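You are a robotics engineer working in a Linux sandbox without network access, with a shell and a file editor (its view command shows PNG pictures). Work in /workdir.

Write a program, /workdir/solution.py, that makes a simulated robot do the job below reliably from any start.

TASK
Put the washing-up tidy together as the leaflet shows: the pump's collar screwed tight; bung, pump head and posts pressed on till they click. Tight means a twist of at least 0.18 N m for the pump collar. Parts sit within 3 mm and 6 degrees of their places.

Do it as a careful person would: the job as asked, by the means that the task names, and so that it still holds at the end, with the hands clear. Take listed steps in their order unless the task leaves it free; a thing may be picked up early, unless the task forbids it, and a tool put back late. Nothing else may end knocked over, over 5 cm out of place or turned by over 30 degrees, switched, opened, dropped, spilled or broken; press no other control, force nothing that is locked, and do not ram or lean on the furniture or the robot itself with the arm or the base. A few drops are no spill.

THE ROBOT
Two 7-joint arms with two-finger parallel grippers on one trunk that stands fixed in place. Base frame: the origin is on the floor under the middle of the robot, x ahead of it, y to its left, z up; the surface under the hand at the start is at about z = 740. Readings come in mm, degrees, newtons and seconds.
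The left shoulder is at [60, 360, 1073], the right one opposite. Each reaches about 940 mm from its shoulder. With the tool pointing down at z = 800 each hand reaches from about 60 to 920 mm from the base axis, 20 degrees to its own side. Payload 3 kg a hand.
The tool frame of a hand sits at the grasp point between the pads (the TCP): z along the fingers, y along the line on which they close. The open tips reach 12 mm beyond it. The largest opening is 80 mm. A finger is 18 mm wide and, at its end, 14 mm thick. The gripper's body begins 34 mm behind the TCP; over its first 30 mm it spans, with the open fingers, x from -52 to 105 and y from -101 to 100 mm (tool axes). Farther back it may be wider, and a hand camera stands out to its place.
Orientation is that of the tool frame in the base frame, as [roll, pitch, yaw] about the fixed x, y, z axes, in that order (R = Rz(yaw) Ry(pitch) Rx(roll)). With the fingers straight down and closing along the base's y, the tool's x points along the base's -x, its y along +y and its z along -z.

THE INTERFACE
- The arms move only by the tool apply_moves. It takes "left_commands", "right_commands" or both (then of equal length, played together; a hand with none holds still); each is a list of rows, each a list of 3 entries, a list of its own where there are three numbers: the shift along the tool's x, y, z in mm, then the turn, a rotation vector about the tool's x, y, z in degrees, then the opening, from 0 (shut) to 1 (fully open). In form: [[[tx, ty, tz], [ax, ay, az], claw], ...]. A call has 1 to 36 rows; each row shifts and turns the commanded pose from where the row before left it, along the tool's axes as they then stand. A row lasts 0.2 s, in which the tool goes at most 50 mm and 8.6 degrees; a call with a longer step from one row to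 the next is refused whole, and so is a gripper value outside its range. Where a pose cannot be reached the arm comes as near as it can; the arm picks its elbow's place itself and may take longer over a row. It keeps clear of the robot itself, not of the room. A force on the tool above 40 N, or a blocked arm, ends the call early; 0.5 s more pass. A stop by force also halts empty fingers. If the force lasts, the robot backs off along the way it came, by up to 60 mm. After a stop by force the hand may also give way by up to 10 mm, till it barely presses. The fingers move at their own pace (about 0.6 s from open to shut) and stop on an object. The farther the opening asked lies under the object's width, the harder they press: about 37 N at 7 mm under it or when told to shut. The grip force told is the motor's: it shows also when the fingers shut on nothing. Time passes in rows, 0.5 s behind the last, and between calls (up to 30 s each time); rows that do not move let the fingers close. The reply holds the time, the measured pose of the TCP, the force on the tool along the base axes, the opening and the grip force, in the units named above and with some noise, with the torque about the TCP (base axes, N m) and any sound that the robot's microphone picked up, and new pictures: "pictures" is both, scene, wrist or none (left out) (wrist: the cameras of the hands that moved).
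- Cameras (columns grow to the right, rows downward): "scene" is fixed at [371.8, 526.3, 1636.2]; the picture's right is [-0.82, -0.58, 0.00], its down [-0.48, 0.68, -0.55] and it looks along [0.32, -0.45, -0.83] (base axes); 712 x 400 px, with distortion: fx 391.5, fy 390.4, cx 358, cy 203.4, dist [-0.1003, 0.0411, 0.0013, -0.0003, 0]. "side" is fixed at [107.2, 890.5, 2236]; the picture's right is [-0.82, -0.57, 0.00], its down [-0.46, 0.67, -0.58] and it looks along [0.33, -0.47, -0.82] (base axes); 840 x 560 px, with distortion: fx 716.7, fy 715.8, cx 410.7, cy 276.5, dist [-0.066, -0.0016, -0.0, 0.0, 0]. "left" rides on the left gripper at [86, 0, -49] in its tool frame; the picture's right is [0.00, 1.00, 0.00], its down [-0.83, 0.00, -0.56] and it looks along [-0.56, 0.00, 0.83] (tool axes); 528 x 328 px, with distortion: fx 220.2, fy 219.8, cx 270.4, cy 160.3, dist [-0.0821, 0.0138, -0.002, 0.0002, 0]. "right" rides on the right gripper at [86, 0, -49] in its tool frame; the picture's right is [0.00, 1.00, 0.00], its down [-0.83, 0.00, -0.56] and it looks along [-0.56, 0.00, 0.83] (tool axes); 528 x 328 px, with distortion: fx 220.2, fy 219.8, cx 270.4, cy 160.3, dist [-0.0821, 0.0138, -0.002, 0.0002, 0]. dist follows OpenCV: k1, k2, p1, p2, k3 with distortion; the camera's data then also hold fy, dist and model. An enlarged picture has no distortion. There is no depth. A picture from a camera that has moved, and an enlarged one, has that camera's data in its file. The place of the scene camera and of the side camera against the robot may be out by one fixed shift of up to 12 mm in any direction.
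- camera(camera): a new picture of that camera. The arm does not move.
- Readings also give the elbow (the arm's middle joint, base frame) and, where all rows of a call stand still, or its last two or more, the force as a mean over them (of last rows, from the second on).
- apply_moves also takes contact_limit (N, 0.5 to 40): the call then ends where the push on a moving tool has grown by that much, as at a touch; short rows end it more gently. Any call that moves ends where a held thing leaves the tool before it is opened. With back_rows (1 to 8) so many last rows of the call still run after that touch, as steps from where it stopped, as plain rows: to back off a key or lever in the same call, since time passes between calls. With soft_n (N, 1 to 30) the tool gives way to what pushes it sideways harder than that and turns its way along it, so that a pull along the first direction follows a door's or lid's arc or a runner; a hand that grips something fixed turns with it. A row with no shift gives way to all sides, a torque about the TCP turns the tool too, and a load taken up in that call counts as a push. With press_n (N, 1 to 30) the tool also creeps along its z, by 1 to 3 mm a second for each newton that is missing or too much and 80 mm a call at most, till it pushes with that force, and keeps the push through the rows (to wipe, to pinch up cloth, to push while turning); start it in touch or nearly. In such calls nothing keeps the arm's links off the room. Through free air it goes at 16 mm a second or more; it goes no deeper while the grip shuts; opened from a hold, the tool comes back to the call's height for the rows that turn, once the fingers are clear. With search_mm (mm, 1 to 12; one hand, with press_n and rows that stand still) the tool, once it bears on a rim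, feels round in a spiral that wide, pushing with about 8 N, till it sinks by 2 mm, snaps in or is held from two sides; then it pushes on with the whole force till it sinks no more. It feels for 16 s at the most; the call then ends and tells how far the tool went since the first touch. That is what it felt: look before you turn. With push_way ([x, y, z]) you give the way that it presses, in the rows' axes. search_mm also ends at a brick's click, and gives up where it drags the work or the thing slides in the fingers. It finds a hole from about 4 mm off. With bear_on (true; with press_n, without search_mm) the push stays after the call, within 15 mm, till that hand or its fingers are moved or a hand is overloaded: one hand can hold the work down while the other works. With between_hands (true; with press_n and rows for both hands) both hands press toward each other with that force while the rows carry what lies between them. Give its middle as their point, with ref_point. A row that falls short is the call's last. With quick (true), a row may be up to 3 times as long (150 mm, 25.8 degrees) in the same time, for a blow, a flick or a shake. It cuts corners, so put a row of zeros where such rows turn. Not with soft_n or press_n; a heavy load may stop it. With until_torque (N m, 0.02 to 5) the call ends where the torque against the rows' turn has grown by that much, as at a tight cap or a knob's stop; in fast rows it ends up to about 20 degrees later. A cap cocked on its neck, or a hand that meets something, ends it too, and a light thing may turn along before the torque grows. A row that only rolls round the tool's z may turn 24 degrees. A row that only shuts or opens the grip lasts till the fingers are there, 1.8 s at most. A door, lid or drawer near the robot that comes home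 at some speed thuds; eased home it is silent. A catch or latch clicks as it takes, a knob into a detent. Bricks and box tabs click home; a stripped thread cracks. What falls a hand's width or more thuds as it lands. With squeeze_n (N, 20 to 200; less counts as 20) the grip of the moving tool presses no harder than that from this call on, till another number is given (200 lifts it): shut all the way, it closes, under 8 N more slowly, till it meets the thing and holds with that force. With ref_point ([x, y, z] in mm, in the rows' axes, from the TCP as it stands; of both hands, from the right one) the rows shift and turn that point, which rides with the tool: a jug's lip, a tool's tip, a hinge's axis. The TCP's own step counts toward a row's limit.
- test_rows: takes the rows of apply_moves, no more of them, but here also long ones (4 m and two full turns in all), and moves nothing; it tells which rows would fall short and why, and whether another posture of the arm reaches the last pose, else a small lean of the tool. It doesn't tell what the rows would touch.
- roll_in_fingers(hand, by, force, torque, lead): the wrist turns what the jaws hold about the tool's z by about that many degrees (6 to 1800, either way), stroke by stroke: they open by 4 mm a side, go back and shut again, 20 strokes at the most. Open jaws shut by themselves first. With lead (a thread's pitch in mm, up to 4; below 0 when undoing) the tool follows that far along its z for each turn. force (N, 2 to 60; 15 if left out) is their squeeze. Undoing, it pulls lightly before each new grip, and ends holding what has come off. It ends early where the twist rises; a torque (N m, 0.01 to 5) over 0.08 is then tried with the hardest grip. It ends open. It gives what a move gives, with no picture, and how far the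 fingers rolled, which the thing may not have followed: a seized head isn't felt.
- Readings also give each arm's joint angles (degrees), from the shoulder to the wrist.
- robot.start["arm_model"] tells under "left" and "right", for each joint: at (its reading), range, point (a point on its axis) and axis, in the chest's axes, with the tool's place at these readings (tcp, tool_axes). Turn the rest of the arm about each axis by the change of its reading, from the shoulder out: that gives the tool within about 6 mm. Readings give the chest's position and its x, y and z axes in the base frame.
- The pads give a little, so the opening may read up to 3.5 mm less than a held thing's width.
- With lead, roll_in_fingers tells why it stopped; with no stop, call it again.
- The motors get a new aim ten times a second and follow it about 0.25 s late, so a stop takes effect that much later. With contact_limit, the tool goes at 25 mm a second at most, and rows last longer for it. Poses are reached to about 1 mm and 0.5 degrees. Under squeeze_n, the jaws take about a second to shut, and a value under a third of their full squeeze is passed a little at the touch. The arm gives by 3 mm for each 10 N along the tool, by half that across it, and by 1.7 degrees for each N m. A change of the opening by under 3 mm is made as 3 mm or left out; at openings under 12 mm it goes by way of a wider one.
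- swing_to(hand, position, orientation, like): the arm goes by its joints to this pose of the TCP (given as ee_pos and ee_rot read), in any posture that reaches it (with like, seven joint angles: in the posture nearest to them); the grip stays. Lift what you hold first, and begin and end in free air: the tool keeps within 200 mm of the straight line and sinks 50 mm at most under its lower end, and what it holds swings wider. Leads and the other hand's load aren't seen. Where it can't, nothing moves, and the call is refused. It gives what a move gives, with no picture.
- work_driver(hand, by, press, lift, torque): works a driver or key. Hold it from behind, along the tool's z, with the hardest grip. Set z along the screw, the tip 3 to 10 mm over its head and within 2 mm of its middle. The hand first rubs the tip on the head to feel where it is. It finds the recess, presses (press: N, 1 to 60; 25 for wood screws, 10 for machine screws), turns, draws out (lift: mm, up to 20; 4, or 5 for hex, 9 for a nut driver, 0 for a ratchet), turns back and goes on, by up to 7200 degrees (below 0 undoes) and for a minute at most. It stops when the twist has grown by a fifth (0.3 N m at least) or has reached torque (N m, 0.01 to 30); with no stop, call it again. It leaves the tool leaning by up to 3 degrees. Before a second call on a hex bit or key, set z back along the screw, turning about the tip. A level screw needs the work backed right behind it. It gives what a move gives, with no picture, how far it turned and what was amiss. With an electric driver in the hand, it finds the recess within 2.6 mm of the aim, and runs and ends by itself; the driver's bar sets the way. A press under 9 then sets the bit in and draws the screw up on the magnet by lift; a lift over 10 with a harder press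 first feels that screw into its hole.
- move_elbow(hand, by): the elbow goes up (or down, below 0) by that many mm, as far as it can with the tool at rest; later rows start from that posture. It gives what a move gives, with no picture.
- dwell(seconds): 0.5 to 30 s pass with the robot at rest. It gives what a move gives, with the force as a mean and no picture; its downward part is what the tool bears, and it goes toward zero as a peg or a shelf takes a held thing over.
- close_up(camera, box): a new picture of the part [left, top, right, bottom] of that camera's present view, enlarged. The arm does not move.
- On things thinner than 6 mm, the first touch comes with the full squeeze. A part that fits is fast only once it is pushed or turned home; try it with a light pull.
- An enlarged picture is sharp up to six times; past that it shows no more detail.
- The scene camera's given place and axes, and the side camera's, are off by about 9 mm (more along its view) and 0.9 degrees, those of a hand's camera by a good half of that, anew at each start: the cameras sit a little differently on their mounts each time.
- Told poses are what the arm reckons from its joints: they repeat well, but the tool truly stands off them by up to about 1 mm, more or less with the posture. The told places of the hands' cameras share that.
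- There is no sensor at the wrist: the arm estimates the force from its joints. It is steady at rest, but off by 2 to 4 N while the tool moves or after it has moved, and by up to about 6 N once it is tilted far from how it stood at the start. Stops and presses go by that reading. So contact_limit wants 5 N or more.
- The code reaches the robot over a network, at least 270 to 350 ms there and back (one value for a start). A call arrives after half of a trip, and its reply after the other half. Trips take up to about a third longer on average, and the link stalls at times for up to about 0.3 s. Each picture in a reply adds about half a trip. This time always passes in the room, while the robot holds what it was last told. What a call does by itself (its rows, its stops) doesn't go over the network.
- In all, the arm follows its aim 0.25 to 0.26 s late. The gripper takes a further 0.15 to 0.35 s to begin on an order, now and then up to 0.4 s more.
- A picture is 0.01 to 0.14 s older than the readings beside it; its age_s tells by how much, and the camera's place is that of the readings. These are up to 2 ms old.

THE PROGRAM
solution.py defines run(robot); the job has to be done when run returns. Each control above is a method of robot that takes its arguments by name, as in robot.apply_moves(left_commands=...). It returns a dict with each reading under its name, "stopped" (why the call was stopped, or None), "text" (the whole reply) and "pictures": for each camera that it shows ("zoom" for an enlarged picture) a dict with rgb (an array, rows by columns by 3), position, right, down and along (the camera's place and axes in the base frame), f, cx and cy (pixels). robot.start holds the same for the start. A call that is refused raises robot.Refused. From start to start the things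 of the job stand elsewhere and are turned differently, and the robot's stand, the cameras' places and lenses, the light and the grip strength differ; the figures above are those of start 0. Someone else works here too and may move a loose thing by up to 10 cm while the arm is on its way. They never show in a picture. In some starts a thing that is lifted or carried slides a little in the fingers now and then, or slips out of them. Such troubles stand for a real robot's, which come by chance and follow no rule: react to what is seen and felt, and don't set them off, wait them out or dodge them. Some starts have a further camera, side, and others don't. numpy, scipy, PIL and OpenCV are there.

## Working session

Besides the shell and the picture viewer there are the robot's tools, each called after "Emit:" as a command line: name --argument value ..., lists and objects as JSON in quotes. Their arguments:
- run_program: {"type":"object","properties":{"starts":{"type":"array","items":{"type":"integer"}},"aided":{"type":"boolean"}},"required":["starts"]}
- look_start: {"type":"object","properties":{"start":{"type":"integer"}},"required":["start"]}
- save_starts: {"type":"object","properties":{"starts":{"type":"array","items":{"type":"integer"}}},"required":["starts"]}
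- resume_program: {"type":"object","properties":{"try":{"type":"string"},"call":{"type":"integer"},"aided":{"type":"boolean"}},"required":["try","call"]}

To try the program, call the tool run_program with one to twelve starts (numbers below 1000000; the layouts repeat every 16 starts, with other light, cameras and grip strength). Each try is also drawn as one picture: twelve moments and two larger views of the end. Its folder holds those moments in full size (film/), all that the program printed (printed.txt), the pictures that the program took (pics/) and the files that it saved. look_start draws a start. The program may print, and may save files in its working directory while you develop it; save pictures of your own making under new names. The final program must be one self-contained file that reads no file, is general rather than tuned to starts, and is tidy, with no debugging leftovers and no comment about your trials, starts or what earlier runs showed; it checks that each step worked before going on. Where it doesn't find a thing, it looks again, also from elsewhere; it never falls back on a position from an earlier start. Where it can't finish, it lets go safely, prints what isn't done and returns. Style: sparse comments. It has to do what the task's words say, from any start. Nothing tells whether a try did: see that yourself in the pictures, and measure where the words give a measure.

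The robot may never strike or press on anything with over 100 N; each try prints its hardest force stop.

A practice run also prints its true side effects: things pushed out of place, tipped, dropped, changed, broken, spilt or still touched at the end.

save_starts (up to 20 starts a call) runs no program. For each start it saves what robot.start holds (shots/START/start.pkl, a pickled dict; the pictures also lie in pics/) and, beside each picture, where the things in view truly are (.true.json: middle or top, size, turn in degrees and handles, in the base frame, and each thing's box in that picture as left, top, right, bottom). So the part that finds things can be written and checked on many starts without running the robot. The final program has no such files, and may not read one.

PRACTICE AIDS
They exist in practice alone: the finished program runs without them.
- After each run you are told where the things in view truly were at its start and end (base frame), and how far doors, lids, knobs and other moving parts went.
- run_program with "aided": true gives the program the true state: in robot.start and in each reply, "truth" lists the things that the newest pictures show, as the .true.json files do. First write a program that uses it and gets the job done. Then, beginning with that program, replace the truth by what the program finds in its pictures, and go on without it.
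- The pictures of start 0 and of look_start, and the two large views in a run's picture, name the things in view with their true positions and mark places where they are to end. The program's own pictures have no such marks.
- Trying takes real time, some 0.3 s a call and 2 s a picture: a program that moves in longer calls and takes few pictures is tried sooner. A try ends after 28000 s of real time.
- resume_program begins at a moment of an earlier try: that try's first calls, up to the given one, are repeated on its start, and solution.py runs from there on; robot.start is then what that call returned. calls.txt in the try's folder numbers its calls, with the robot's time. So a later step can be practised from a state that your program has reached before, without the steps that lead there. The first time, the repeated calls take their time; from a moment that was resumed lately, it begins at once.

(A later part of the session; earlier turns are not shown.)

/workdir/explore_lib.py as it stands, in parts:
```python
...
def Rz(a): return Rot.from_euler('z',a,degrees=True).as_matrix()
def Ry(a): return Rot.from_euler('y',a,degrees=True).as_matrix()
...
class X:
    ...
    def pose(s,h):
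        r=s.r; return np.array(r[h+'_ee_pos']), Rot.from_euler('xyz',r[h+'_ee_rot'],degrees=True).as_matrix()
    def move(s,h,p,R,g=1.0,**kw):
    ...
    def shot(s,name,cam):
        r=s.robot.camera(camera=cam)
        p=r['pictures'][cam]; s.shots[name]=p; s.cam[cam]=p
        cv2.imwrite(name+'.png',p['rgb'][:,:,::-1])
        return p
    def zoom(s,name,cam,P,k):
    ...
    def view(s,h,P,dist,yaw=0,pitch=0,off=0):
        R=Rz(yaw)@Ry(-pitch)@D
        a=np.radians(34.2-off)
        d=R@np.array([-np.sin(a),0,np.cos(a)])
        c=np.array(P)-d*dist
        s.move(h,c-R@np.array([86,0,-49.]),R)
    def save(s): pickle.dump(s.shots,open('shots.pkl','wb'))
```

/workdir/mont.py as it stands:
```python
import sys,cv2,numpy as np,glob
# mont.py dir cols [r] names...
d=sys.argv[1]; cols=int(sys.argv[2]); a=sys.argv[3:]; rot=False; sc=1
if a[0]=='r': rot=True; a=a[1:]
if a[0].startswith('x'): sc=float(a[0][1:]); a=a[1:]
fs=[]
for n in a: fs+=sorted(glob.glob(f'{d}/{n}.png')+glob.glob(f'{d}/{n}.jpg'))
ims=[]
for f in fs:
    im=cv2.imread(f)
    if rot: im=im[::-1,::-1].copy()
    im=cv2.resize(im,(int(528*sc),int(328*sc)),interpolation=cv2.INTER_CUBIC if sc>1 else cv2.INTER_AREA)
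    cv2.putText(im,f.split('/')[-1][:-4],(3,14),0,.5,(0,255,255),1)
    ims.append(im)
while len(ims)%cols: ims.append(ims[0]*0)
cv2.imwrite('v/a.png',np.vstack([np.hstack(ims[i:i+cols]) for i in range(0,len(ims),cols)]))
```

View /workdir/v/b.png

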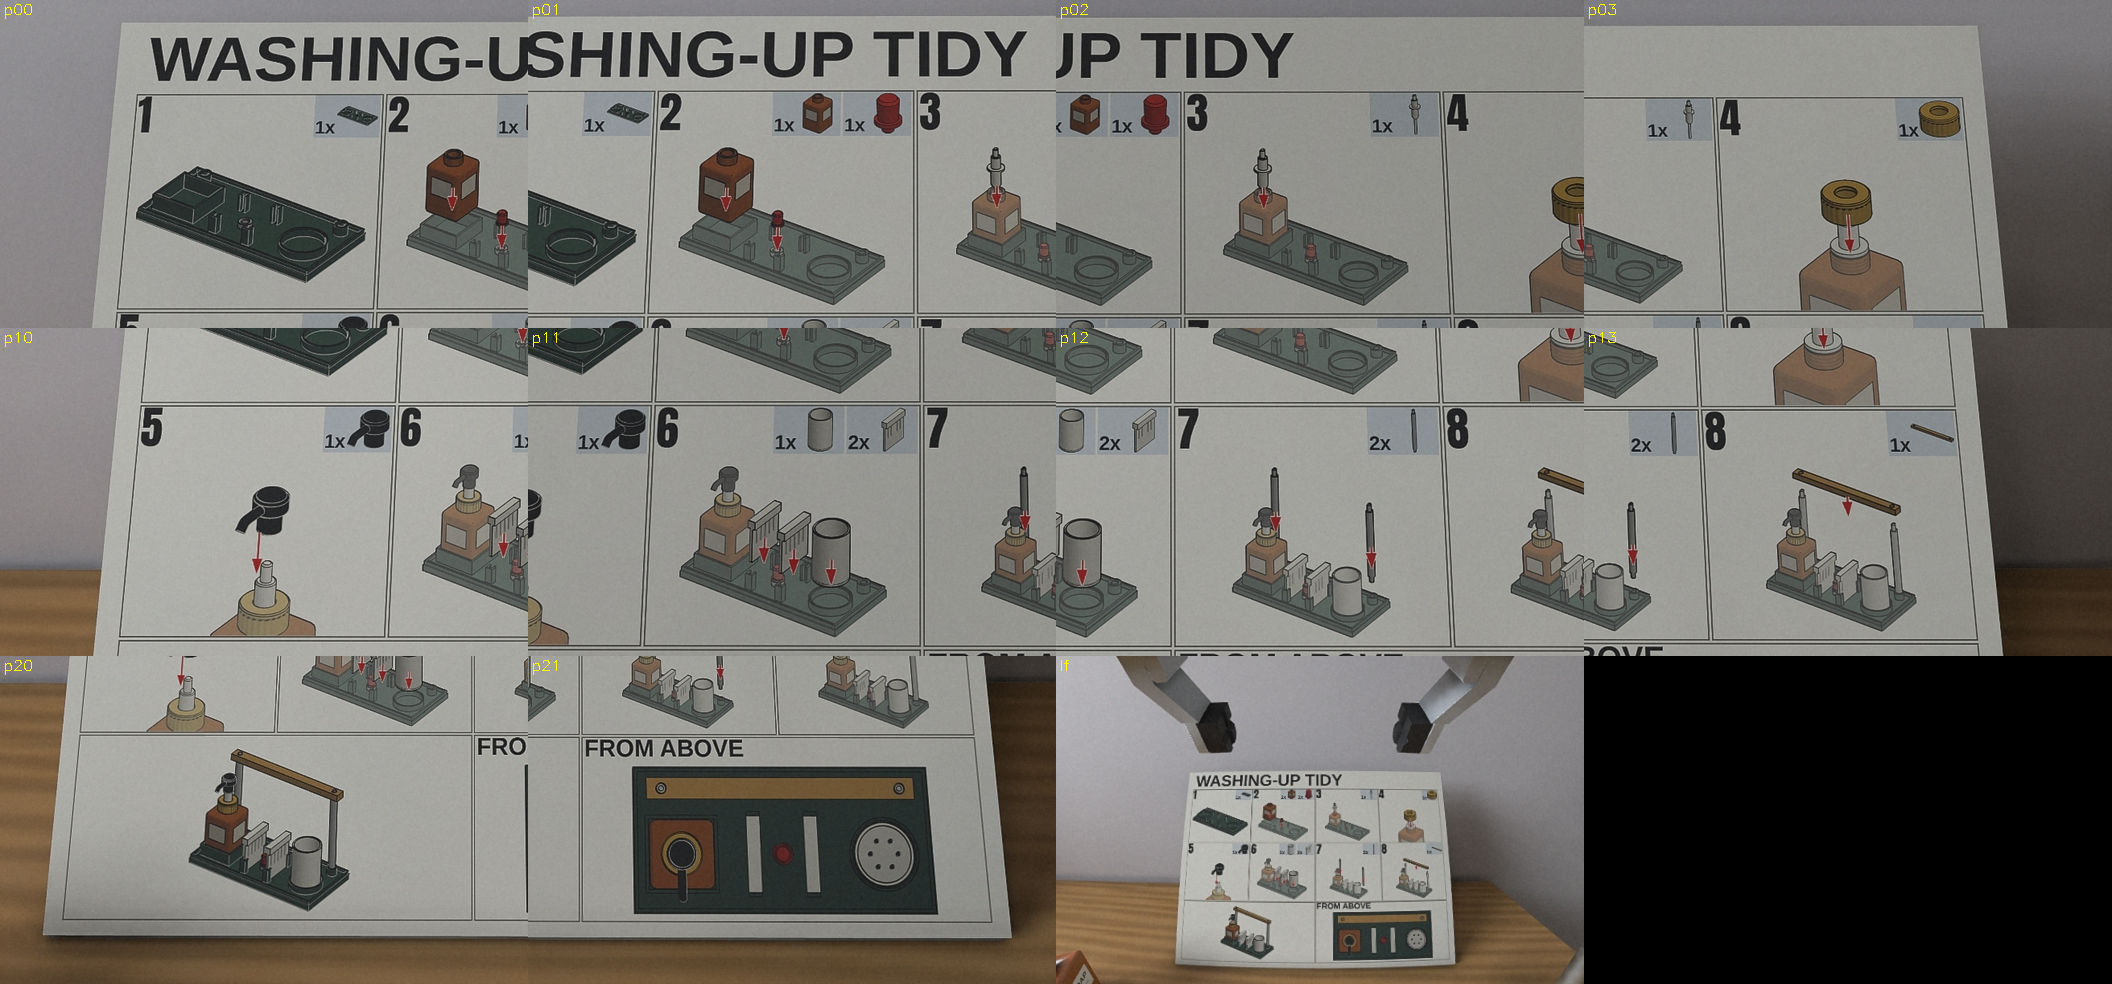

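View /workdir/v/c.png

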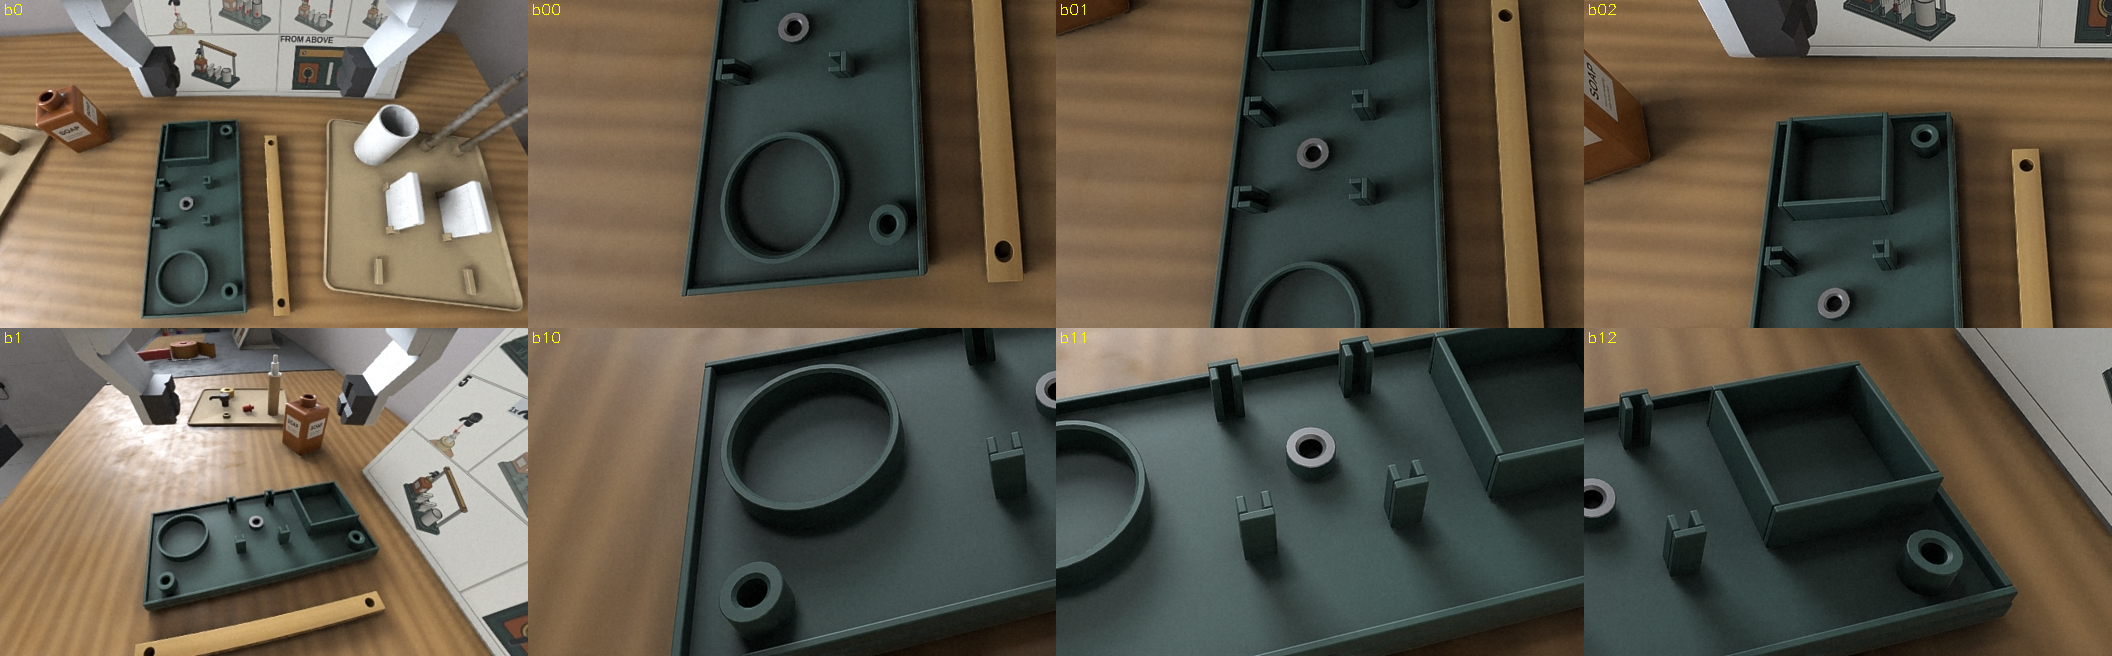

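View /workdir/v/a.png

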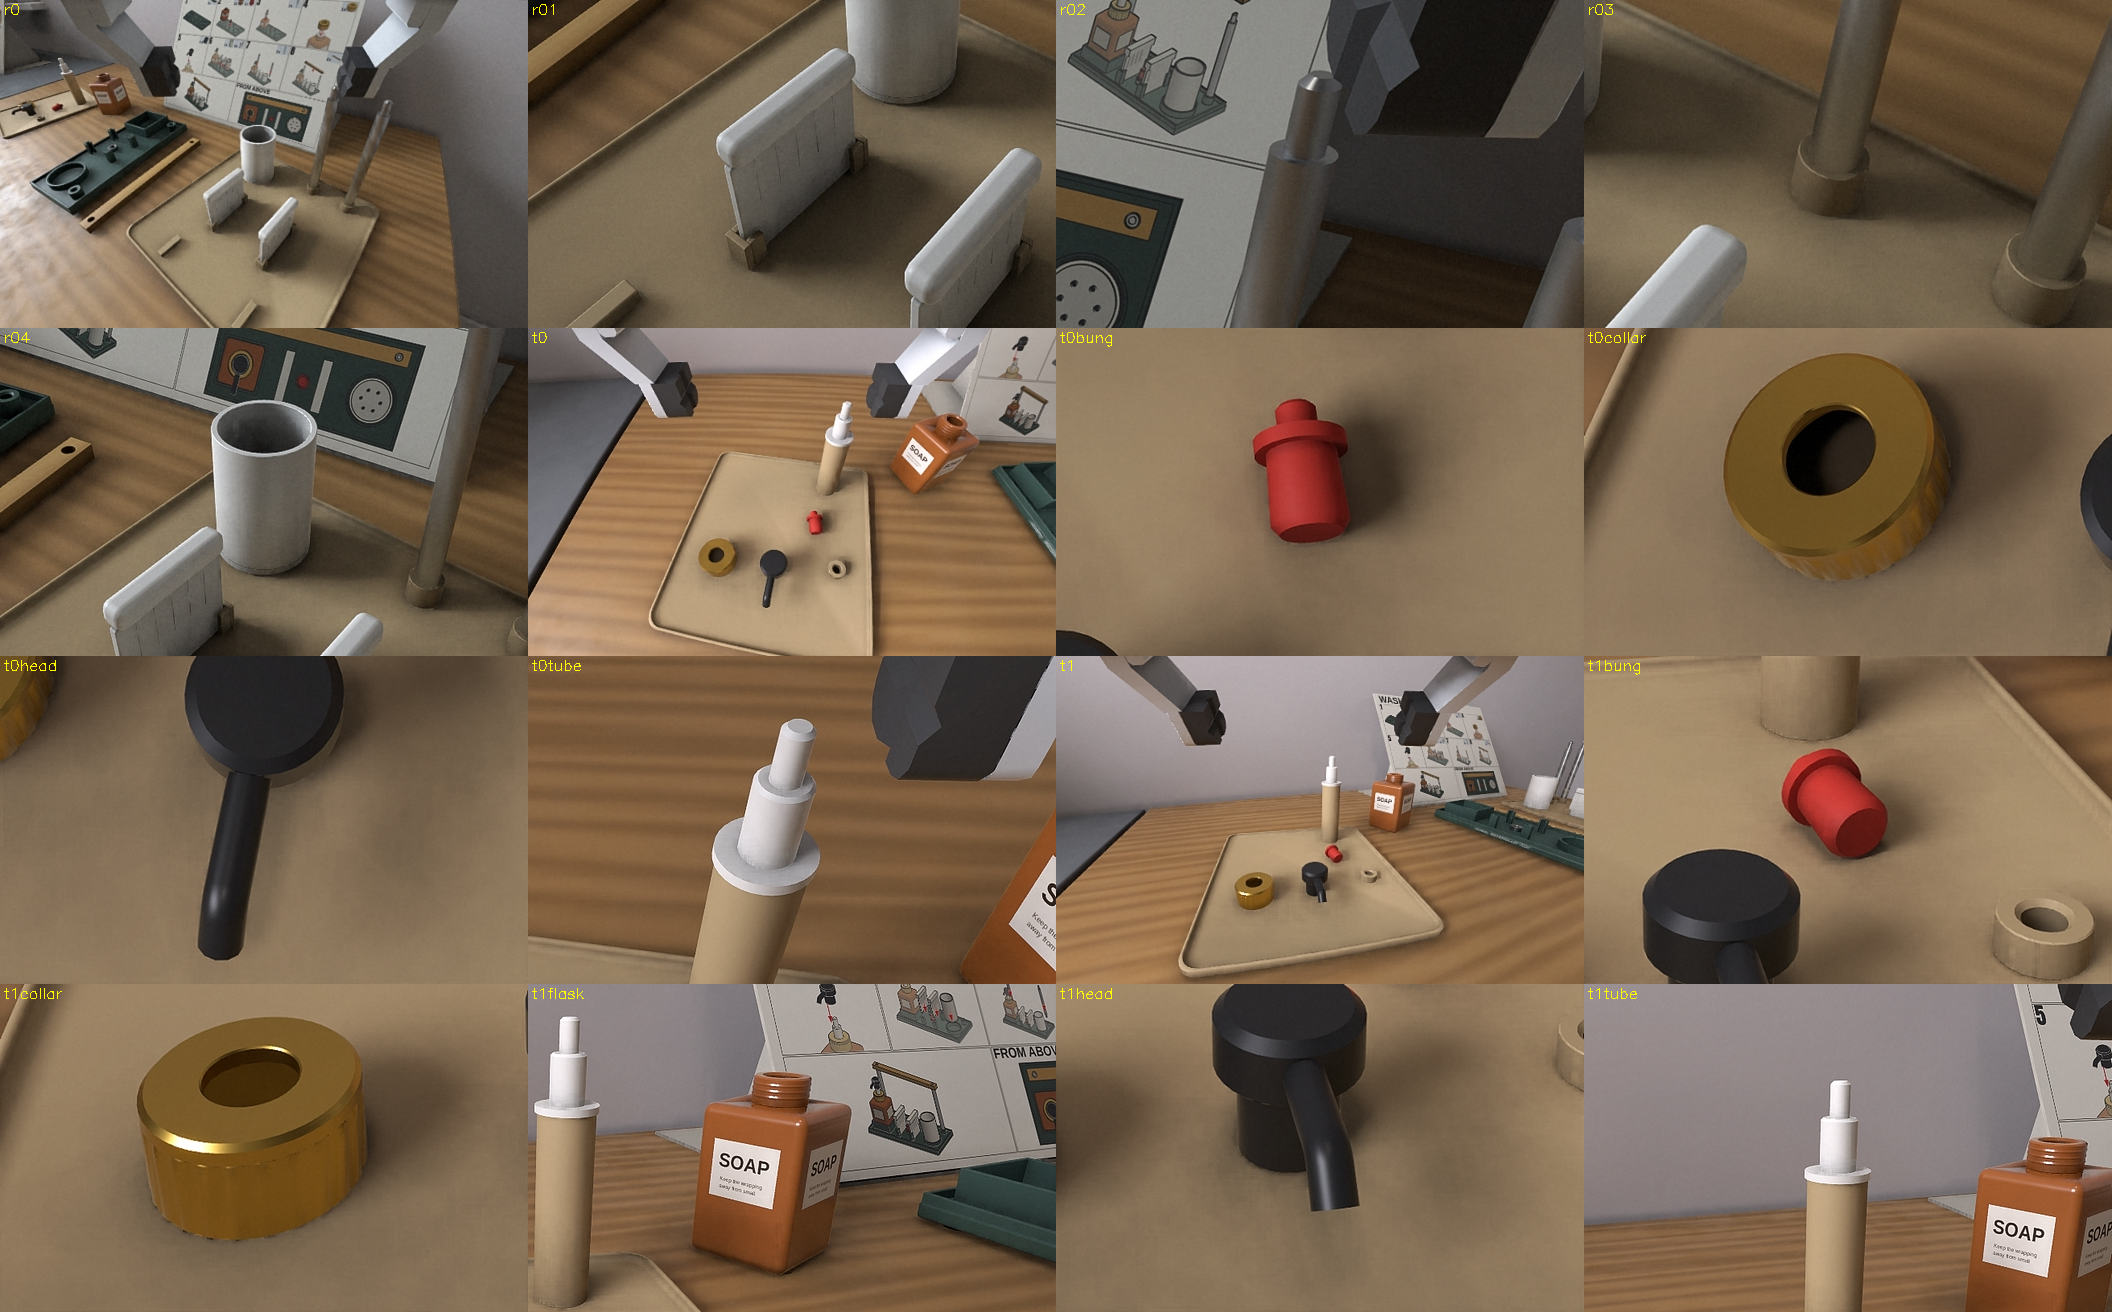

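```bash
cd /workdir; cat explore_lib.py > solution.py; cat >> solution.py <<'E'
def run(robot):
    x=X(robot)
    def full(n,h):
        x.shot(n,h); x.shots[n]['hand']=h
    def z(n,h,P,k):
        x.zoom(n,h,P,k); x.shots[n]['hand']=h; x.shots[n]['tool']=x.pose(h); x.shots[n]['w']=x.r[h+'_grip_width']
    B=np.array([596,-48,760.])
    x.move('left',[450,350,1060.],D)
    i=0
    for yaw,pitch,dist in [(0,0,280),(-60,-10,270),(-100,-10,270),(60,0,280),(110,10,290),(170,-15,270),(60,-25,270)]:
        x.view('right',B,dist,yaw=yaw,pitch=pitch,off=8)
        full(f'R{i}','right'); z(f'R{i}w','right',B,1.3)
        for j,dx in enumerate([-85,0,85]):
            z(f'R{i}{j}','right',B+[dx,-dx*.05,0],3)
        i+=1
    x.move('right',[480,-250,1000.],D)
    x.view('right',[660,-380,790],290,yaw=20,pitch=10,off=8)
    full('S0','right')
    for n,P,k in [('div0',[603,-354,777],4),('div1',[614,-433,777],4),('postT',[722,-409,890],4),('postB',[722,-409,780],4),('cup',[697,-180,779],3.5)]:
        z('S0'+n,'right',P,k)
    x.view('right',[660,-380,790],290,yaw=-50,pitch=10,off=8)
    full('S1','right')
    for n,P,k in [('div0',[603,-354,777],4),('div1',[614,-433,777],4),('postT',[722,-409,890],4),('postB',[722,-409,780],4)]:
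        z('S1'+n,'right',P,k)
    x.move('right',[450,-330,1040.],D)
    i=0
    for yaw,pitch,dist in [(0,0,280),(60,-10,270),(-60,0,280),(-110,10,290),(-170,-15,270)]:
        x.view('left',B,dist,yaw=yaw,pitch=pitch,off=8)
        full(f'L{i}','left'); z(f'L{i}w','left',B,1.3)
        i+=1
    x.move('left',[560,250,1000.],D)
    for i,(yaw,pitch,dist) in enumerate([(0,25,260),(-70,15,280),(50,10,280)]):
        x.view('left',[640,280,770],dist,yaw=yaw,pitch=pitch,off=8)
        full(f'T{i}','left')
        for n,P,k in [('bung',[608,235,759],6),('collar',[616,344,754],6),('head',[644,227,759],6),('tube',[713,250,840],4),('flask',[854,213,788],4)]:
            z(f'T{i}'+n,'left',P,k)
    x.move('left',[500,250,1050.],D)
    for i,g in enumerate([1,.6,.3,0]):
        x.move('left',[500,250,1050.],D,g=g)
        x.r=robot.dwell(seconds=1)
        p,R=x.pose('left')
        full(f'F{i}','left')
        z(f'F{i}z','left',p,2.2 if i<2 else 3)
        print(x.r['left_grip_width'])
    x.move('left',[500,60,1000.],D,g=1)
    x.move('right',[500,-200,1000.],Rz(90)@Ry(-50)@D)
    full('H0','right')
    z('H0z','right',[500,60,1080],1.5)
    x.move('left',[500,60,1000.],Rz(-90)@D,g=1)
    z('H1z','right',[500,60,1080],1.5)
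    x.move('left',[500,60,1000.],Rz(90)@D,g=1)
    z('H2z','right',[500,60,1080],1.5)
    x.save()
E
```

```text
(no output)
```

Emit:
run_program --starts '[8]'

```text
start 8: the program ran to its end; ended at 133 s after 120 calls; force stops 0; side effects: none; picture: runs/004_start8/film.png
truly, at the start (base frame, mm): tidy base middle [596.0, -48.0, 758.0], turned -3.0 degrees; square soap flask middle [854.0, 213.0, 788.0], turned 6.0 degrees; pump tube middle [713.0, 250.0, 809.0], turned -92.0 degrees; sponge divider middle [603.0, -354.0, 777.0], turned -82.0 degrees; sponge divider middle [614.0, -433.0, 777.0], turned -82.0 degrees; brush holder middle [697.0, -180.0, 779.0], turned -118.0 degrees; bamboo bar middle [466.0, -253.0, 746.0], turned 18.0 degrees; pump collar middle [616.0, 344.0, 754.0], turned 6.0 degrees; pump head middle [644.0, 227.0, 759.0], turned 4.0 degrees; drain bung middle [608.0, 235.0, 759.0], turned -92.0 degrees; rail post middle [722.0, -409.0, 827.0], turned -82.0 degrees; rail post middle [729.0, -463.0, 827.0], turned -82.0 degrees; rail insert middle [624.0, -392.0, 749.0], turned -82.0 degrees; pump insert middle [639.0, 303.0, 785.0], turned -92.0 degrees
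truly, at the end (base frame, mm): tidy base middle [596.0, -48.0, 758.0], turned -3.0 degrees; square soap flask middle [854.0, 213.0, 788.0], turned 6.0 degrees; pump tube middle [713.0, 250.0, 809.0], turned -92.0 degrees; sponge divider middle [603.0, -354.0, 777.0], turned -82.0 degrees; sponge divider middle [614.0, -433.0, 777.0], turned -82.0 degrees; brush holder middle [697.0, -180.0, 779.0], turned -118.0 degrees; bamboo bar middle [466.0, -253.0, 746.0], turned 18.0 degrees; pump collar middle [616.0, 344.0, 754.0], turned 6.0 degrees; pump head middle [644.0, 227.0, 759.0], turned 4.0 degrees; drain bung middle [608.0, 235.0, 759.0], turned -92.0 degrees; rail post middle [722.0, -409.0, 827.0], turned -82.0 degrees; rail post middle [729.0, -463.0, 827.0], turned -82.0 degrees; rail insert middle [624.0, -392.0, 749.0], turned -82.0 degrees; pump insert middle [639.0, 303.0, 785.0], turned -92.0 degrees; tidy leaflet middle [915.0, -225.0, 873.0], turned -90.0 degrees
0.  -0.1] None [16.5, -13.8, -1.9, 145.2, -0.8, 48.6, 15.3]
right -> [ 586.6 -406.7  990.7] err [ 0.9  0.3 -0.2] [ 0.1 -0.2  0.2] None [10.3, -0.9, -16.0, 135.2, 7.0, 36.8, -31.3]
right -> [ 609.8 -320.2  990.7] err [-0.4  0.5 -0.3] [ 0.1 -0.1  0.1] None [15.8, 3.8, -10.0, 128.3, -11.1, 42.8, 63.5]
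right -> [ 450. -330. 1040.] err [0.6 0.6 0.2] [ 0.2  0.1 -0. ] None [21.8, -26.4, -16.9, 149.2, -8.7, 56.6, 11.5]
left -> [558.4 -48.  962.2] err [-0.9  0.  -0.5] [ 0.1  0.1 -0. ] None [34.9, 22.9, 5.0, 103.9, -2.4, 53.4, 40.8]
left -> [596.4 -47.3 956.1] err [ 0.6 -0.6  0. ] [-0.2 -0.3 -0.1] None [35.9, 27.9, -0.9, 97.2, 12.8, 54.3, 87.5]
left -> [577.2 -15.4 962.2] err [0.1 0.9 0.6] [-0.1  0.2  0.1] None [23.1, 22.6, 14.1, 104.9, -6.5, 53.3, -19.9]
left -> [622.7  25.4 960.7] err [ 0.1 -0.4  0.1] [0.3 0.1 0.1] None [7.4, 26.1, 23.9, 102.6, -0.7, 51.9, -80.5]
left -> [578.3 -51.1 955.3] err [-0.2 -0.5  0.5] [ 0.2  0.2 -0. ] None [17.0, 25.0, 25.7, 106.9, -31.9, 44.9, -108.7]
left -> [ 560.  250. 1000.] err [ 0.6  0.4 -0.9] [-0.3 -0.6  0.1] None [7.0, -1.2, 5.3, 131.5, 0.3, 49.1, 12.2]
left -> [536.  280.  924.9] err [-0.9  0.8  0.3] [ 0.3  0.2 -0.2] None [-0.7, -0.5, 4.7, 153.4, -36.9, 3.0, 40.3]
left -> [609.7 363.3 955.6] err [-0.6 -0.4 -0.5] [0.  0.2 0.1] None [-3.5, 7.7, 0.5, 128.5, 21.7, 41.6, -89.0]
left -> [593.6 224.7 962.6] err [ 0.5 -0.3  0.8] [-0.  -0.4 -0.1] None [17.4, 6.8, -1.4, 128.4, -13.8, 41.2, 76.1]
left -> [ 500.  250. 1050.] err [-0.6  0.5 -0.2] [ 0.   0.1 -0.1] None [17.8, -14.7, -3.7, 138.1, -1.1, 56.7, 14.8]
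left -> [ 500.  250. 1050.] err [ 0.5 -0.5 -0.6] [ 0.1  0.1 -0.1] None [17.9, -14.5, -3.6, 138.0, -1.1, 56.7, 14.9]
80.0
left -> [ 500.  250. 1050.] err [-0.4  0.4  0.6] [-0.3 -0.2 -0.1] None [17.8, -15.0, -3.8, 138.4, -0.9, 56.3, 14.6]
48.0
left -> [ 500.  250. 1050.] err [ 0.3 -0.3 -0.7] [0.1 0.1 0.4] None [17.8, -14.6, -3.6, 138.0, -1.1, 56.7, 15.4]
24.0
left -> [ 500.  250. 1050.] err [ 0.2 -0.5  0.4] [ 0.1  0.1 -0.1] None [17.8, -14.6, -3.6, 137.9, -1.1, 56.8, 14.9]
0.0
left -> [ 500.   60. 1000.] err [-0.4  0.5 -0.1] [-0.2 -0.1  0.1] None [26.1, 2.0, 8.1, 127.3, -0.2, 50.5, 34.5]
right -> [ 500. -200. 1000.] err [-0.2  0.1  0.2] [ 0.  -0.3  0.2] None [87.2, -40.8, -79.9, 147.8, 17.2, 33.8, -96.7]
left -> [ 500.   60. 1000.] err [ 0.5 -0.5  0.6] [ 0.   0.1 -0.3] None [24.0, 2.4, 10.4, 126.7, -0.5, 51.1, -55.7]
left -> [ 500.   60. 1000.] err [ 0.6 -0.4  0.5] [ 0.1 -0.3  0.2] None [-46.0, 60.0, 96.3, 121.9, -61.5, 79.4, -194.9]
```

```bash
cd /workdir; python3 mont.py runs/004_start8 4 r 'H*' 'F?z' 'F0' 'F2' 'S0div0' 'S1div1'
```

```text
(no output)
```

View /workdir/v/a.png

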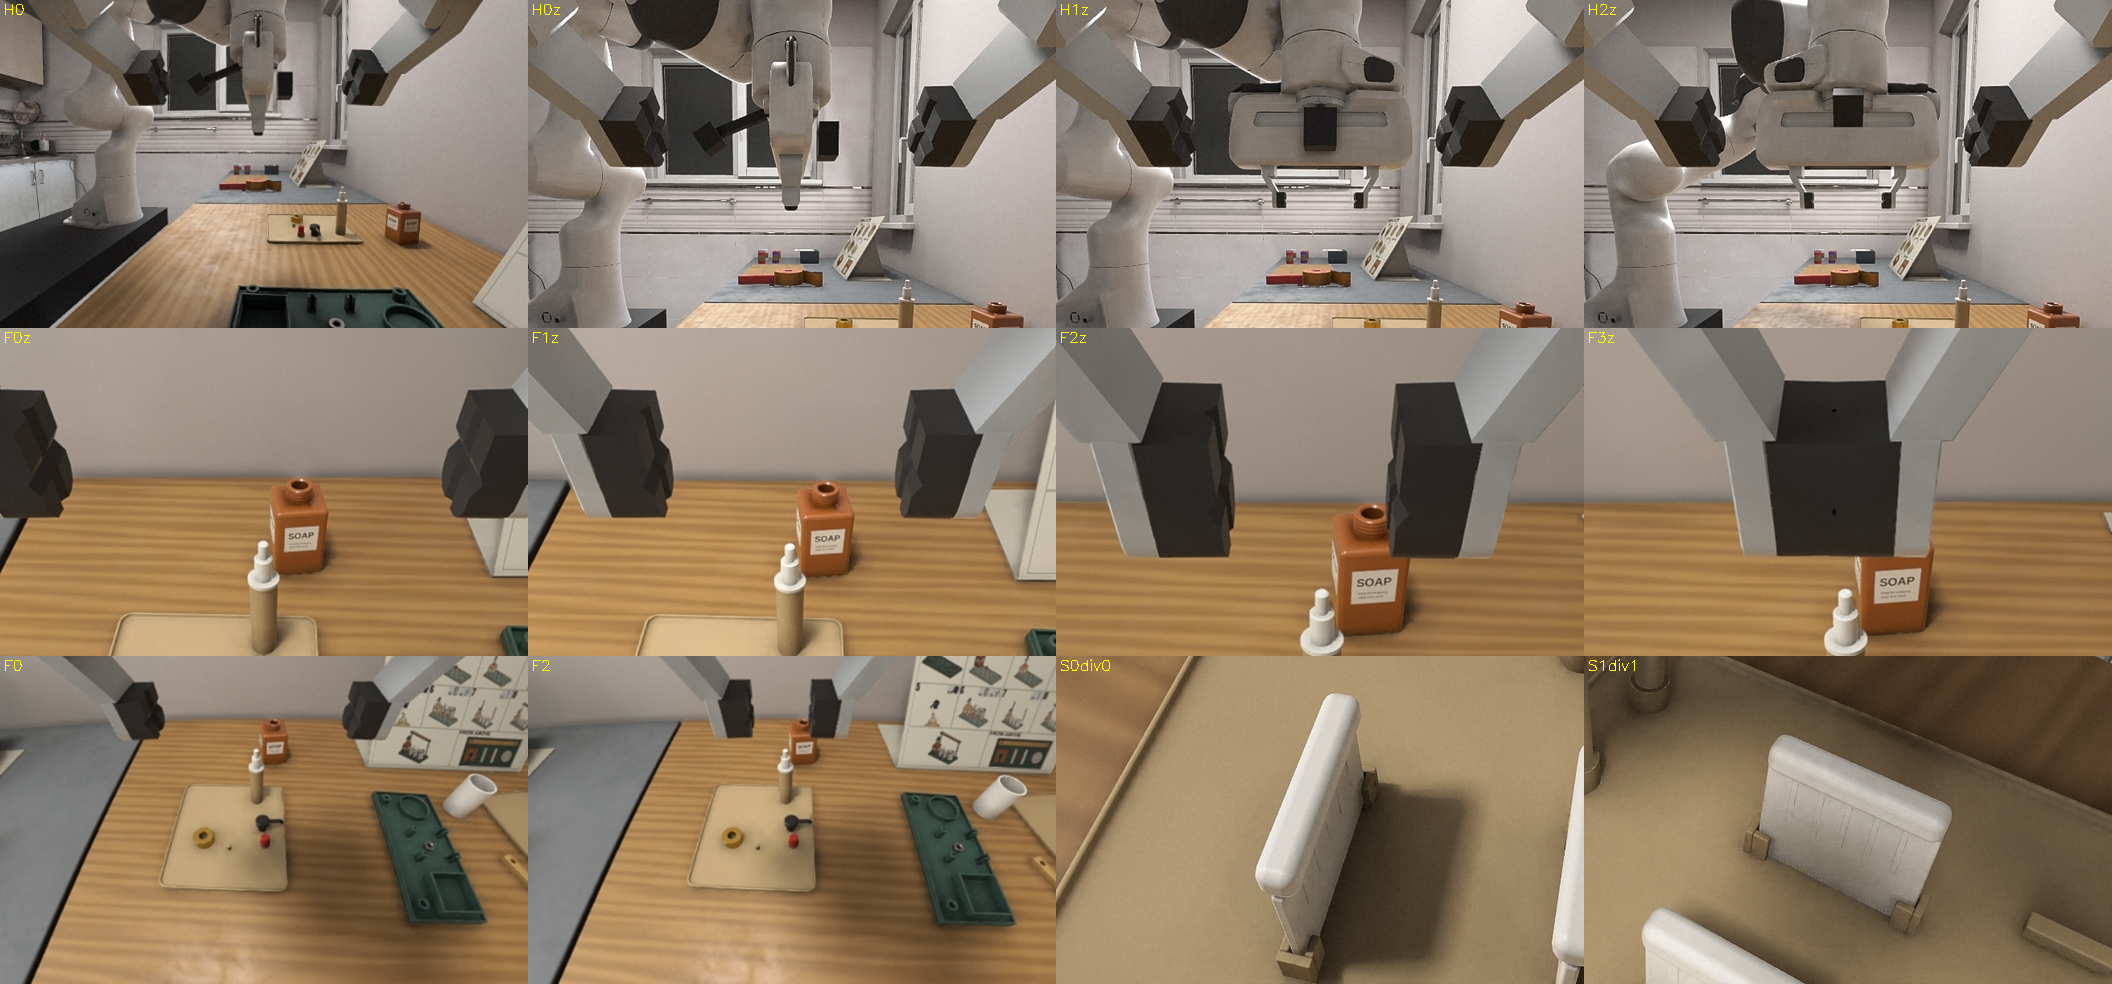

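```bash
cd /workdir; mkdir -p src; cat > src/a_geom.py <<'E'
"""Assembles the washing-up tidy. Lengths are mm, angles degrees, poses 4x4 matrices."""
import itertools

import cv2
import numpy as np
from scipy.spatial.transform import Rotation

UP = np.array([0.0, 0.0, 1.0])


# ---------------------------------------------------------------- poses

def shift(x=0.0, y=0.0, z=0.0):
    T = np.eye(4)
    T[:3, 3] = x, y, z
    return T


def turn(axis, angle):
    i, j = {"x": (1, 2), "y": (2, 0), "z": (0, 1)}[axis]
    c, s = np.cos(np.radians(angle)), np.sin(np.radians(angle))
    T = np.eye(4)
    T[i, i], T[i, j], T[j, i], T[j, j] = c, -s, s, c
    return T


def pose(R, p):
    T = np.eye(4)
    T[:3, :3], T[:3, 3] = R, p
    return T


def inv(T):
    return pose(T[:3, :3].T, -T[:3, :3].T @ T[:3, 3])


def apply(T, points):
    return np.asarray(points, float) @ T[:3, :3].T + T[:3, 3]


def rotation(vector):
    return Rotation.from_rotvec(vector, degrees=True).as_matrix()


def rotvec(R):
    return Rotation.from_matrix(R[:3, :3]).as_rotvec(degrees=True)


def step(d):
    return pose(rotation(d[3:]), d[:3])


def unstep(T):
    return np.r_[T[:3, 3], rotvec(T)]


def unit(v):
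    return v / np.maximum(np.linalg.norm(v, axis=-1, keepdims=True), 1e-9)


def angle(a, b):
    return float(np.degrees(np.arccos(np.clip(unit(a) @ unit(b), -1, 1))))


def aligning(a, b):
    """The least rotation that takes direction a to b."""
    axis = np.cross(a, b)
    if np.linalg.norm(axis) < 1e-9:
        axis = np.cross(a, [0.6, 0.8, 0.01])
    return rotation(unit(axis) * angle(a, b))


def heading(v):
    return float(np.degrees(np.arctan2(v[1], v[0])))


def wrap(a, period=360):
    return (a + period / 2) % period - period / 2


def gap(A, B):
    d = unstep(inv(A) @ B)
    return np.linalg.norm(d[:3]), np.linalg.norm(d[3:])


# ---------------------------------------------------------------- solids

def spread(length, pitch):
    n = max(1, int(round(length / pitch)))
    return (np.arange(n) + 0.5) / n


class Box:
    def __init__(self, x, y, z, radius=0.0, frame=np.eye(4)):
        limits = np.array([x, y, z], float)
        self.frame = frame @ shift(*limits.mean(1))
        self.half = np.abs(limits[:, 1] - limits[:, 0]) / 2
        self.radius = radius

    def edges(self, eye, pitch):
        core = self.half - self.radius
        points, tangents = [], []
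        for k in range(3):
            i, j = (k + 1) % 3, (k + 2) % 3
            along = (spread(2 * core[k], pitch) * 2 - 1) * core[k]
            for a, b in itertools.product((-1, 1), repeat=2):
                corner = np.array([a * core[i], b * core[j]])
                offsets = [np.zeros(2)]
                if self.radius:
                    v = eye[[i, j]] - corner
                    half = np.arccos(min(1, self.radius / np.linalg.norm(v)))
                    limbs = np.arctan2(v[1], v[0]) + np.array([-half, half])
                    offsets = [n for n in np.c_[np.cos(limbs), np.sin(limbs)] if n[0] * a > 0 and n[1] * b > 0]
                for n in offsets:
                    p = np.zeros((len(along), 3))
                    p[:, k], p[:, [i, j]] = along, corner + n * self.radius
                    points.append(p)
                    tangents.append(np.tile(np.eye(3)[k], (len(p), 1)))
        return np.vstack(points + [np.zeros((0, 3))]), np.vstack(tangents + [np.zeros((0, 3))])

    def hit(self, eye, rays):
        half = np.maximum(self.half - 0.05 - 0.45 * self.radius, 0.01)
        rays = np.where(np.abs(rays) < 1e-9, 1e-9, rays)
        a, b = (-half - eye) / rays, (half - eye) / rays
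        near, far = np.minimum(a, b).max(1), np.maximum(a, b).min(1)
        return np.where((near < far) & (near > 0), near, np.inf)

    def distance(self, p):
        q = np.abs(p) - self.half + self.radius
        return np.linalg.norm(np.maximum(q, 0), axis=-1) + np.minimum(q.max(-1), 0) - self.radius

    def hulls(self):
        return [np.array(list(itertools.product((-1, 1), repeat=3))) * (self.half - 0.3 * self.radius)]

    def skin(self, pitch):
        axes = [np.linspace(-h, h, int(2 * h / pitch) + 2) for h in self.half - 0.25 * self.radius]
        p = np.stack(np.meshgrid(*axes), -1).reshape(-1, 3)
        return p[(np.abs(p) > self.half - 0.25 * self.radius - 1e-6).any(1)]


class Lathe:
    """A solid turned about z from a profile of (radius, z) corners."""

    def __init__(self, profile, frame=np.eye(4)):
        self.frame = frame
        self.profile = np.array(profile, float)
        self.sides = np.c_[self.profile[:-1], self.profile[1:]]
        self.half = np.array([self.profile[:, 0].max()] * 2 + [np.abs(self.profile[:, 1]).max()])
        self.drums = [(max(r0, r1), min(z0, z1), max(z0, z1)) for r0, z0, r1, z1 in self.sides if z1 > z0]

    @staticmethod
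    def ring(r, z, a):
        return np.c_[r * np.cos(a), r * np.sin(a), np.broadcast_to(z, np.broadcast(r, z, a).shape)]

    def edges(self, eye, pitch):
        points, tangents = [], []
        for r, z in self.profile:
            if r > 0:
                a = spread(max(2 * np.pi * r, 12 * pitch), pitch) * 2 * np.pi
                points.append(self.ring(r, z, a))
                tangents.append(self.ring(1, 0, a + np.pi / 2))
        for r0, z0, r1, z1 in self.sides:
            if z1 - z0 > 1.2:
                c = (r0 + (eye[2] - z0) * (r1 - r0) / (z1 - z0)) / max(np.hypot(*eye[:2]), 1e-6)
                if abs(c) < 1:
                    s = spread(z1 - z0, pitch * 0.7)
                    for a in np.arctan2(eye[1], eye[0]) + np.array([-1, 1]) * np.arccos(c):
                        points.append(self.ring(r0 + s * (r1 - r0), z0 + s * (z1 - z0), a))
                        tangents.append(np.tile(unit(self.ring(r1 - r0, z1 - z0, a)), (len(s), 1)))
        return np.vstack(points), np.vstack(tangents)

    def hit(self, eye, rays):
        best = np.full(len(rays), np.inf)
        dz = np.where(np.abs(rays[:, 2]) < 1e-9, 1e-9, rays[:, 2])
        dd, ed, ee = (rays[:, :2] ** 2).sum(1), rays[:, :2] @ eye[:2], eye[:2] @ eye[:2]
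        for r0, z0, r1, z1 in self.sides:
            if abs(z1 - z0) < 1e-6:
                t = (z0 - eye[2]) / dz
                rr = ee + 2 * t * ed + t * t * dd
                found = [(t, (rr >= min(r0, r1) ** 2) & (rr <= max(r0, r1) ** 2))]
            else:
                slope = (r1 - r0) / (z1 - z0)
                r = r0 + slope * (eye[2] - z0) - 0.02 * np.sign(z1 - z0)
                a, b, c = dd - (slope * dz) ** 2 + 1e-12, ed - r * slope * dz, ee - r * r
                root = np.sqrt(np.maximum(b * b - a * c, 0))
                found = [(t, (root > 0) & ((eye[2] + t * dz - z0) * (eye[2] + t * dz - z1) <= 0))
                         for t in ((-b - root) / a, (-b + root) / a)]
            for t, on in found:
                best = np.where(on & (t > 0) & (t < best), t, best)
        return best

    def distance(self, p):
        radial, best = np.hypot(p[..., 0], p[..., 1]), np.inf
        for r, z0, z1 in self.drums:
            a, b = radial - r, np.maximum(z0 - p[..., 2], p[..., 2] - z1)
            best = np.minimum(best, np.hypot(np.maximum(a, 0), np.maximum(b, 0)) + np.minimum(np.maximum(a, b), 0))
        return best

    def hulls(self):
        a = np.arange(16) * np.pi / 8
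        return [np.r_[self.ring(r0, z0, a), self.ring(r1, z1, a)] for r0, z0, r1, z1 in self.sides if z1 > z0]

    def skin(self, pitch):
        points = []
        for r0, z0, r1, z1 in self.sides:
            for s in np.linspace(0, 1, int(np.hypot(r1 - r0, z1 - z0) / pitch) + 2)[:-1]:
                r = r0 + s * (r1 - r0)
                a = spread(2 * np.pi * r, min(pitch, r + 0.1)) * 2 * np.pi
                points.append(self.ring(r, z0 + s * (z1 - z0), a))
        return np.vstack(points)


def rod(radius, z0, z1, frame=np.eye(4)):
    return Lathe([(0, z0), (radius, z0), (radius, z1), (0, z1)], frame)


class Shape:
    def __init__(self, *solids):
        self.solids = solids
        self.backs = [inv(s.frame) for s in solids]
        self.hulls = [apply(s.frame, h) for s in solids for h in s.hulls()]
        self.corners = np.vstack(self.hulls)
        self.middle = (self.corners.min(0) + self.corners.max(0)) / 2
        self.reach = np.linalg.norm(self.corners - self.middle, axis=1).max()
        self.skins = {}

    def skin(self, pitch):
        if pitch not in self.skins:
            p = np.vstack([apply(s.frame, s.skin(pitch)) for s in self.solids])
            self.skins[pitch] = p[np.unique(np.round(p / (0.5 * pitch)), axis=0, return_index=True)[1]]
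        return self.skins[pitch]

    def distance(self, points):
        return np.min([s.distance(apply(b, points)) for s, b in zip(self.solids, self.backs)], axis=0)

    def hides(self, eye, points, slack=0.4):
        length = np.linalg.norm(points - eye, axis=1)
        rays = (points - eye) / length[:, None]
        hidden = np.zeros(len(points), bool)
        for solid, back in zip(self.solids, self.backs):
            e, r = apply(back, eye), rays @ back[:3, :3].T
            near = np.flatnonzero(~hidden & (e @ e - (r @ e) ** 2 < solid.half @ solid.half))
            if len(near):
                hidden[near] = solid.hit(e, r[near]) < length[near] - slack
        return hidden

    def edges(self, eye, pitch):
        """Points and tangents of the creases and outlines that are seen from the eye."""
        points, tangents = [], []
        for solid, back in zip(self.solids, self.backs):
            p, t = solid.edges(apply(back, eye), pitch)
            points.append(apply(solid.frame, p))
            tangents.append(t @ solid.frame[:3, :3].T)
        points, tangents = np.vstack(points), np.vstack(tangents)
        seen = ~self.hides(eye, points)
        return points[seen], tangents[seen]
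E
python3 - <<'E'
import pickle,numpy as np,cv2,sys
sys.path.insert(0,'src')
from a_geom import *
for s in range(0,16,3):
    d=pickle.load(open(f'shots/{s}/start.pkl','rb'))
    for h in('left','right'):
        p=d['pictures'][h]; m=d['arm_model'][h]
        T=pose(np.array(m['tool_axes']).T,np.array(m['tcp'])+d['chest position'])
        C=pose(np.c_[p['right'],p['down'],p['along']],p['position'])
        M=inv(T)@C
        print(s,h,M[:3,3].round(2),M[:3,2].round(4),M[:3,0].round(4),p['f'],p['fy'],p['cx'],p['cy'],p['dist'],p['rgb'].shape)
S=pickle.load(open('runs/004_start8/shots.pkl','rb'))
# registration of zoom against the full picture
for a,b in [('R0','R0w'),('R0','R01'),('R3','R31'),('L1','L1w'),('T0','T0bung'),('T1','T1flask')]:
    F,Z=S[a],S[b]
    H,W=Z['rgb'].shape[:2]
    u,v=np.meshgrid(np.arange(W),np.arange(H))
    pts=np.stack([(u-Z['cx'])/Z['f'],(v-Z['cy'])/Z['f'],np.ones(u.shape)],-1).reshape(-1,3)
    K=np.array([[F['f'],0,F['cx']],[0,F['fy'],F['cy']],[0,0,1]])
    uv=cv2.projectPoints(pts,np.zeros(3),np.zeros(3),K,F['dist'])[0].reshape(H,W,2).astype(np.float32)
    w=cv2.remap(F['rgb'],uv[...,0],uv[...,1],cv2.INTER_CUBIC)
    k=Z['f']/F['f']
    g1=cv2.cvtColor(w,cv2.COLOR_RGB2GRAY).astype(np.float32); g2=cv2.GaussianBlur(cv2.cvtColor(Z['rgb'],cv2.COLOR_RGB2GRAY).astype(np.float32),(0,0),.6*k)
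    cc,M=cv2.findTransformECC(g1,g2,np.eye(2,3,dtype=np.float32),cv2.MOTION_AFFINE)
    print(a,b,round(k,2),round(cc,3),(M@[W/2,H/2,1]-[W/2,H/2]).round(2),M[:,:2].round(4).ravel(),(Z['position']-F['position']).round(1))
E
```

```text
0 left [ 8.589e+01 -7.000e-02 -4.863e+01] [-0.562   0.0013  0.8272] [ 7.0e-04  1.0e+00 -1.1e-03] 220.2 219.8 270.4 160.3 [-0.0821  0.0138 -0.002   0.0002  0.    ] (328, 528, 3)
0 right [ 86.61   0.   -48.98] [-0.5621  0.0011  0.8271] [ 5.e-04  1.e+00 -1.e-03] 220.2 219.8 270.4 160.3 [-0.0821  0.0138 -0.002   0.0002  0.    ] (328, 528, 3)
3 left [ 86.12   0.48 -48.95] [-5.627e-01 -1.000e-04  8.268e-01] [0.0015 1.     0.0013] 220.2 219.8 270.4 160.3 [-0.0821  0.0138 -0.002   0.0002  0.    ] (328, 528, 3)
3 right [ 85.56  -0.22 -48.99] [-5.627e-01 -3.000e-04  8.268e-01] [0.0013 1.     0.0014] 220.2 219.8 270.4 160.3 [-0.0821  0.0138 -0.002   0.0002  0.    ] (328, 528, 3)
6 left [ 85.99  -0.15 -48.89] [-0.5623 -0.001   0.8269] [-8.e-04  1.e+00  6.e-04] 220.2 219.8 270.4 160.3 [-0.0821  0.0138 -0.002   0.0002  0.    ] (328, 528, 3)
6 right [ 85.38   0.14 -49.34] [-0.5623 -0.001   0.827 ] [-8.e-04  1.e+00  7.e-04] 220.2 219.8 270.4 160.3 [-0.0821  0.0138 -0.002   0.0002  0.    ] (328, 528, 3)
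9 left [ 85.85   0.31 -48.91] [-0.5626 -0.0014  0.8267] [-0.      1.      0.0016] 220.2 219.8 270.4 160.3 [-0.0821  0.0138 -0.002   0.0002  0.    ] (328, 528, 3)
9 right [ 85.88  -0.21 -49.14] [-0.5629 -0.0015  0.8266] [-1.0e-04  1.0e+00  1.7e-03] 220.2 219.8 270.4 160.3 [-0.0821  0.0138 -0.002   0.0002  0.    ] (328, 528, 3)
12 left [ 8.575e+01  4.000e-02 -4.869e+01] [-0.5638 -0.0012  0.8259] [7.0e-04 1.0e+00 1.9e-03] 220.2 219.8 270.4 160.3 [-0.0821  0.0138 -0.002   0.0002  0.    ] (328, 528, 3)
12 right [ 86.5   -0.29 -49.1 ] [-0.5637 -0.001   0.8259] [5.0e-04 1.0e+00 1.7e-03] 220.2 219.8 270.4 160.3 [-0.0821  0.0138 -0.002   0.0002  0.    ] (328, 528, 3)
15 left [ 86.09   0.27 -48.82] [-5.636e-01 -7.000e-04  8.260e-01] [-3.e-04  1.e+00  8.e-04] 220.2 219.8 270.4 160.3 [-0.0821  0.0138 -0.002   0.0002  0.    ] (328, 528, 3)
15 right [ 85.93  -0.39 -49.16] [-5.636e-01 -4.000e-04  8.260e-01] [-1.e-04  1.e+00  4.e-04] 220.2 219.8 270.4 160.3 [-0.0821  0.0138 -0.002   0.0002  0.    ] (328, 528, 3)
R0 R0w 1.18 0.941 [ 0.14 -0.  ] [ 9.988e-01 -1.000e-04 -6.000e-04  9.978e-01] [0. 0. 0.]
R0 R01 2.93 0.993 [0.97 0.44] [ 9.998e-01 -6.000e-04 -1.200e-03  9.992e-01] [0.  0.  0.1]
R3 R31 2.93 0.982 [0.97 0.56] [ 9.988e-01 -1.000e-04 -5.000e-04  9.991e-01] [0. 0. 0.]
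L1 L1w 1.18 0.981 [ 0.08 -0.16] [ 9.999e-01  4.000e-04 -8.000e-04  9.984e-01] [-0.1  0.   0. ]
T0 T0bung 5.82 0.99 [ 1.5  -0.08] [ 1.0043  0.0052 -0.0013  1.0039] [0.1 0.  0. ]
T1 T1flask 3.7 0.982 [0.61 0.68] [ 9.981e-01 -1.000e-04 -7.000e-04  9.981e-01] [ 0.  -0.1  0. ]
```

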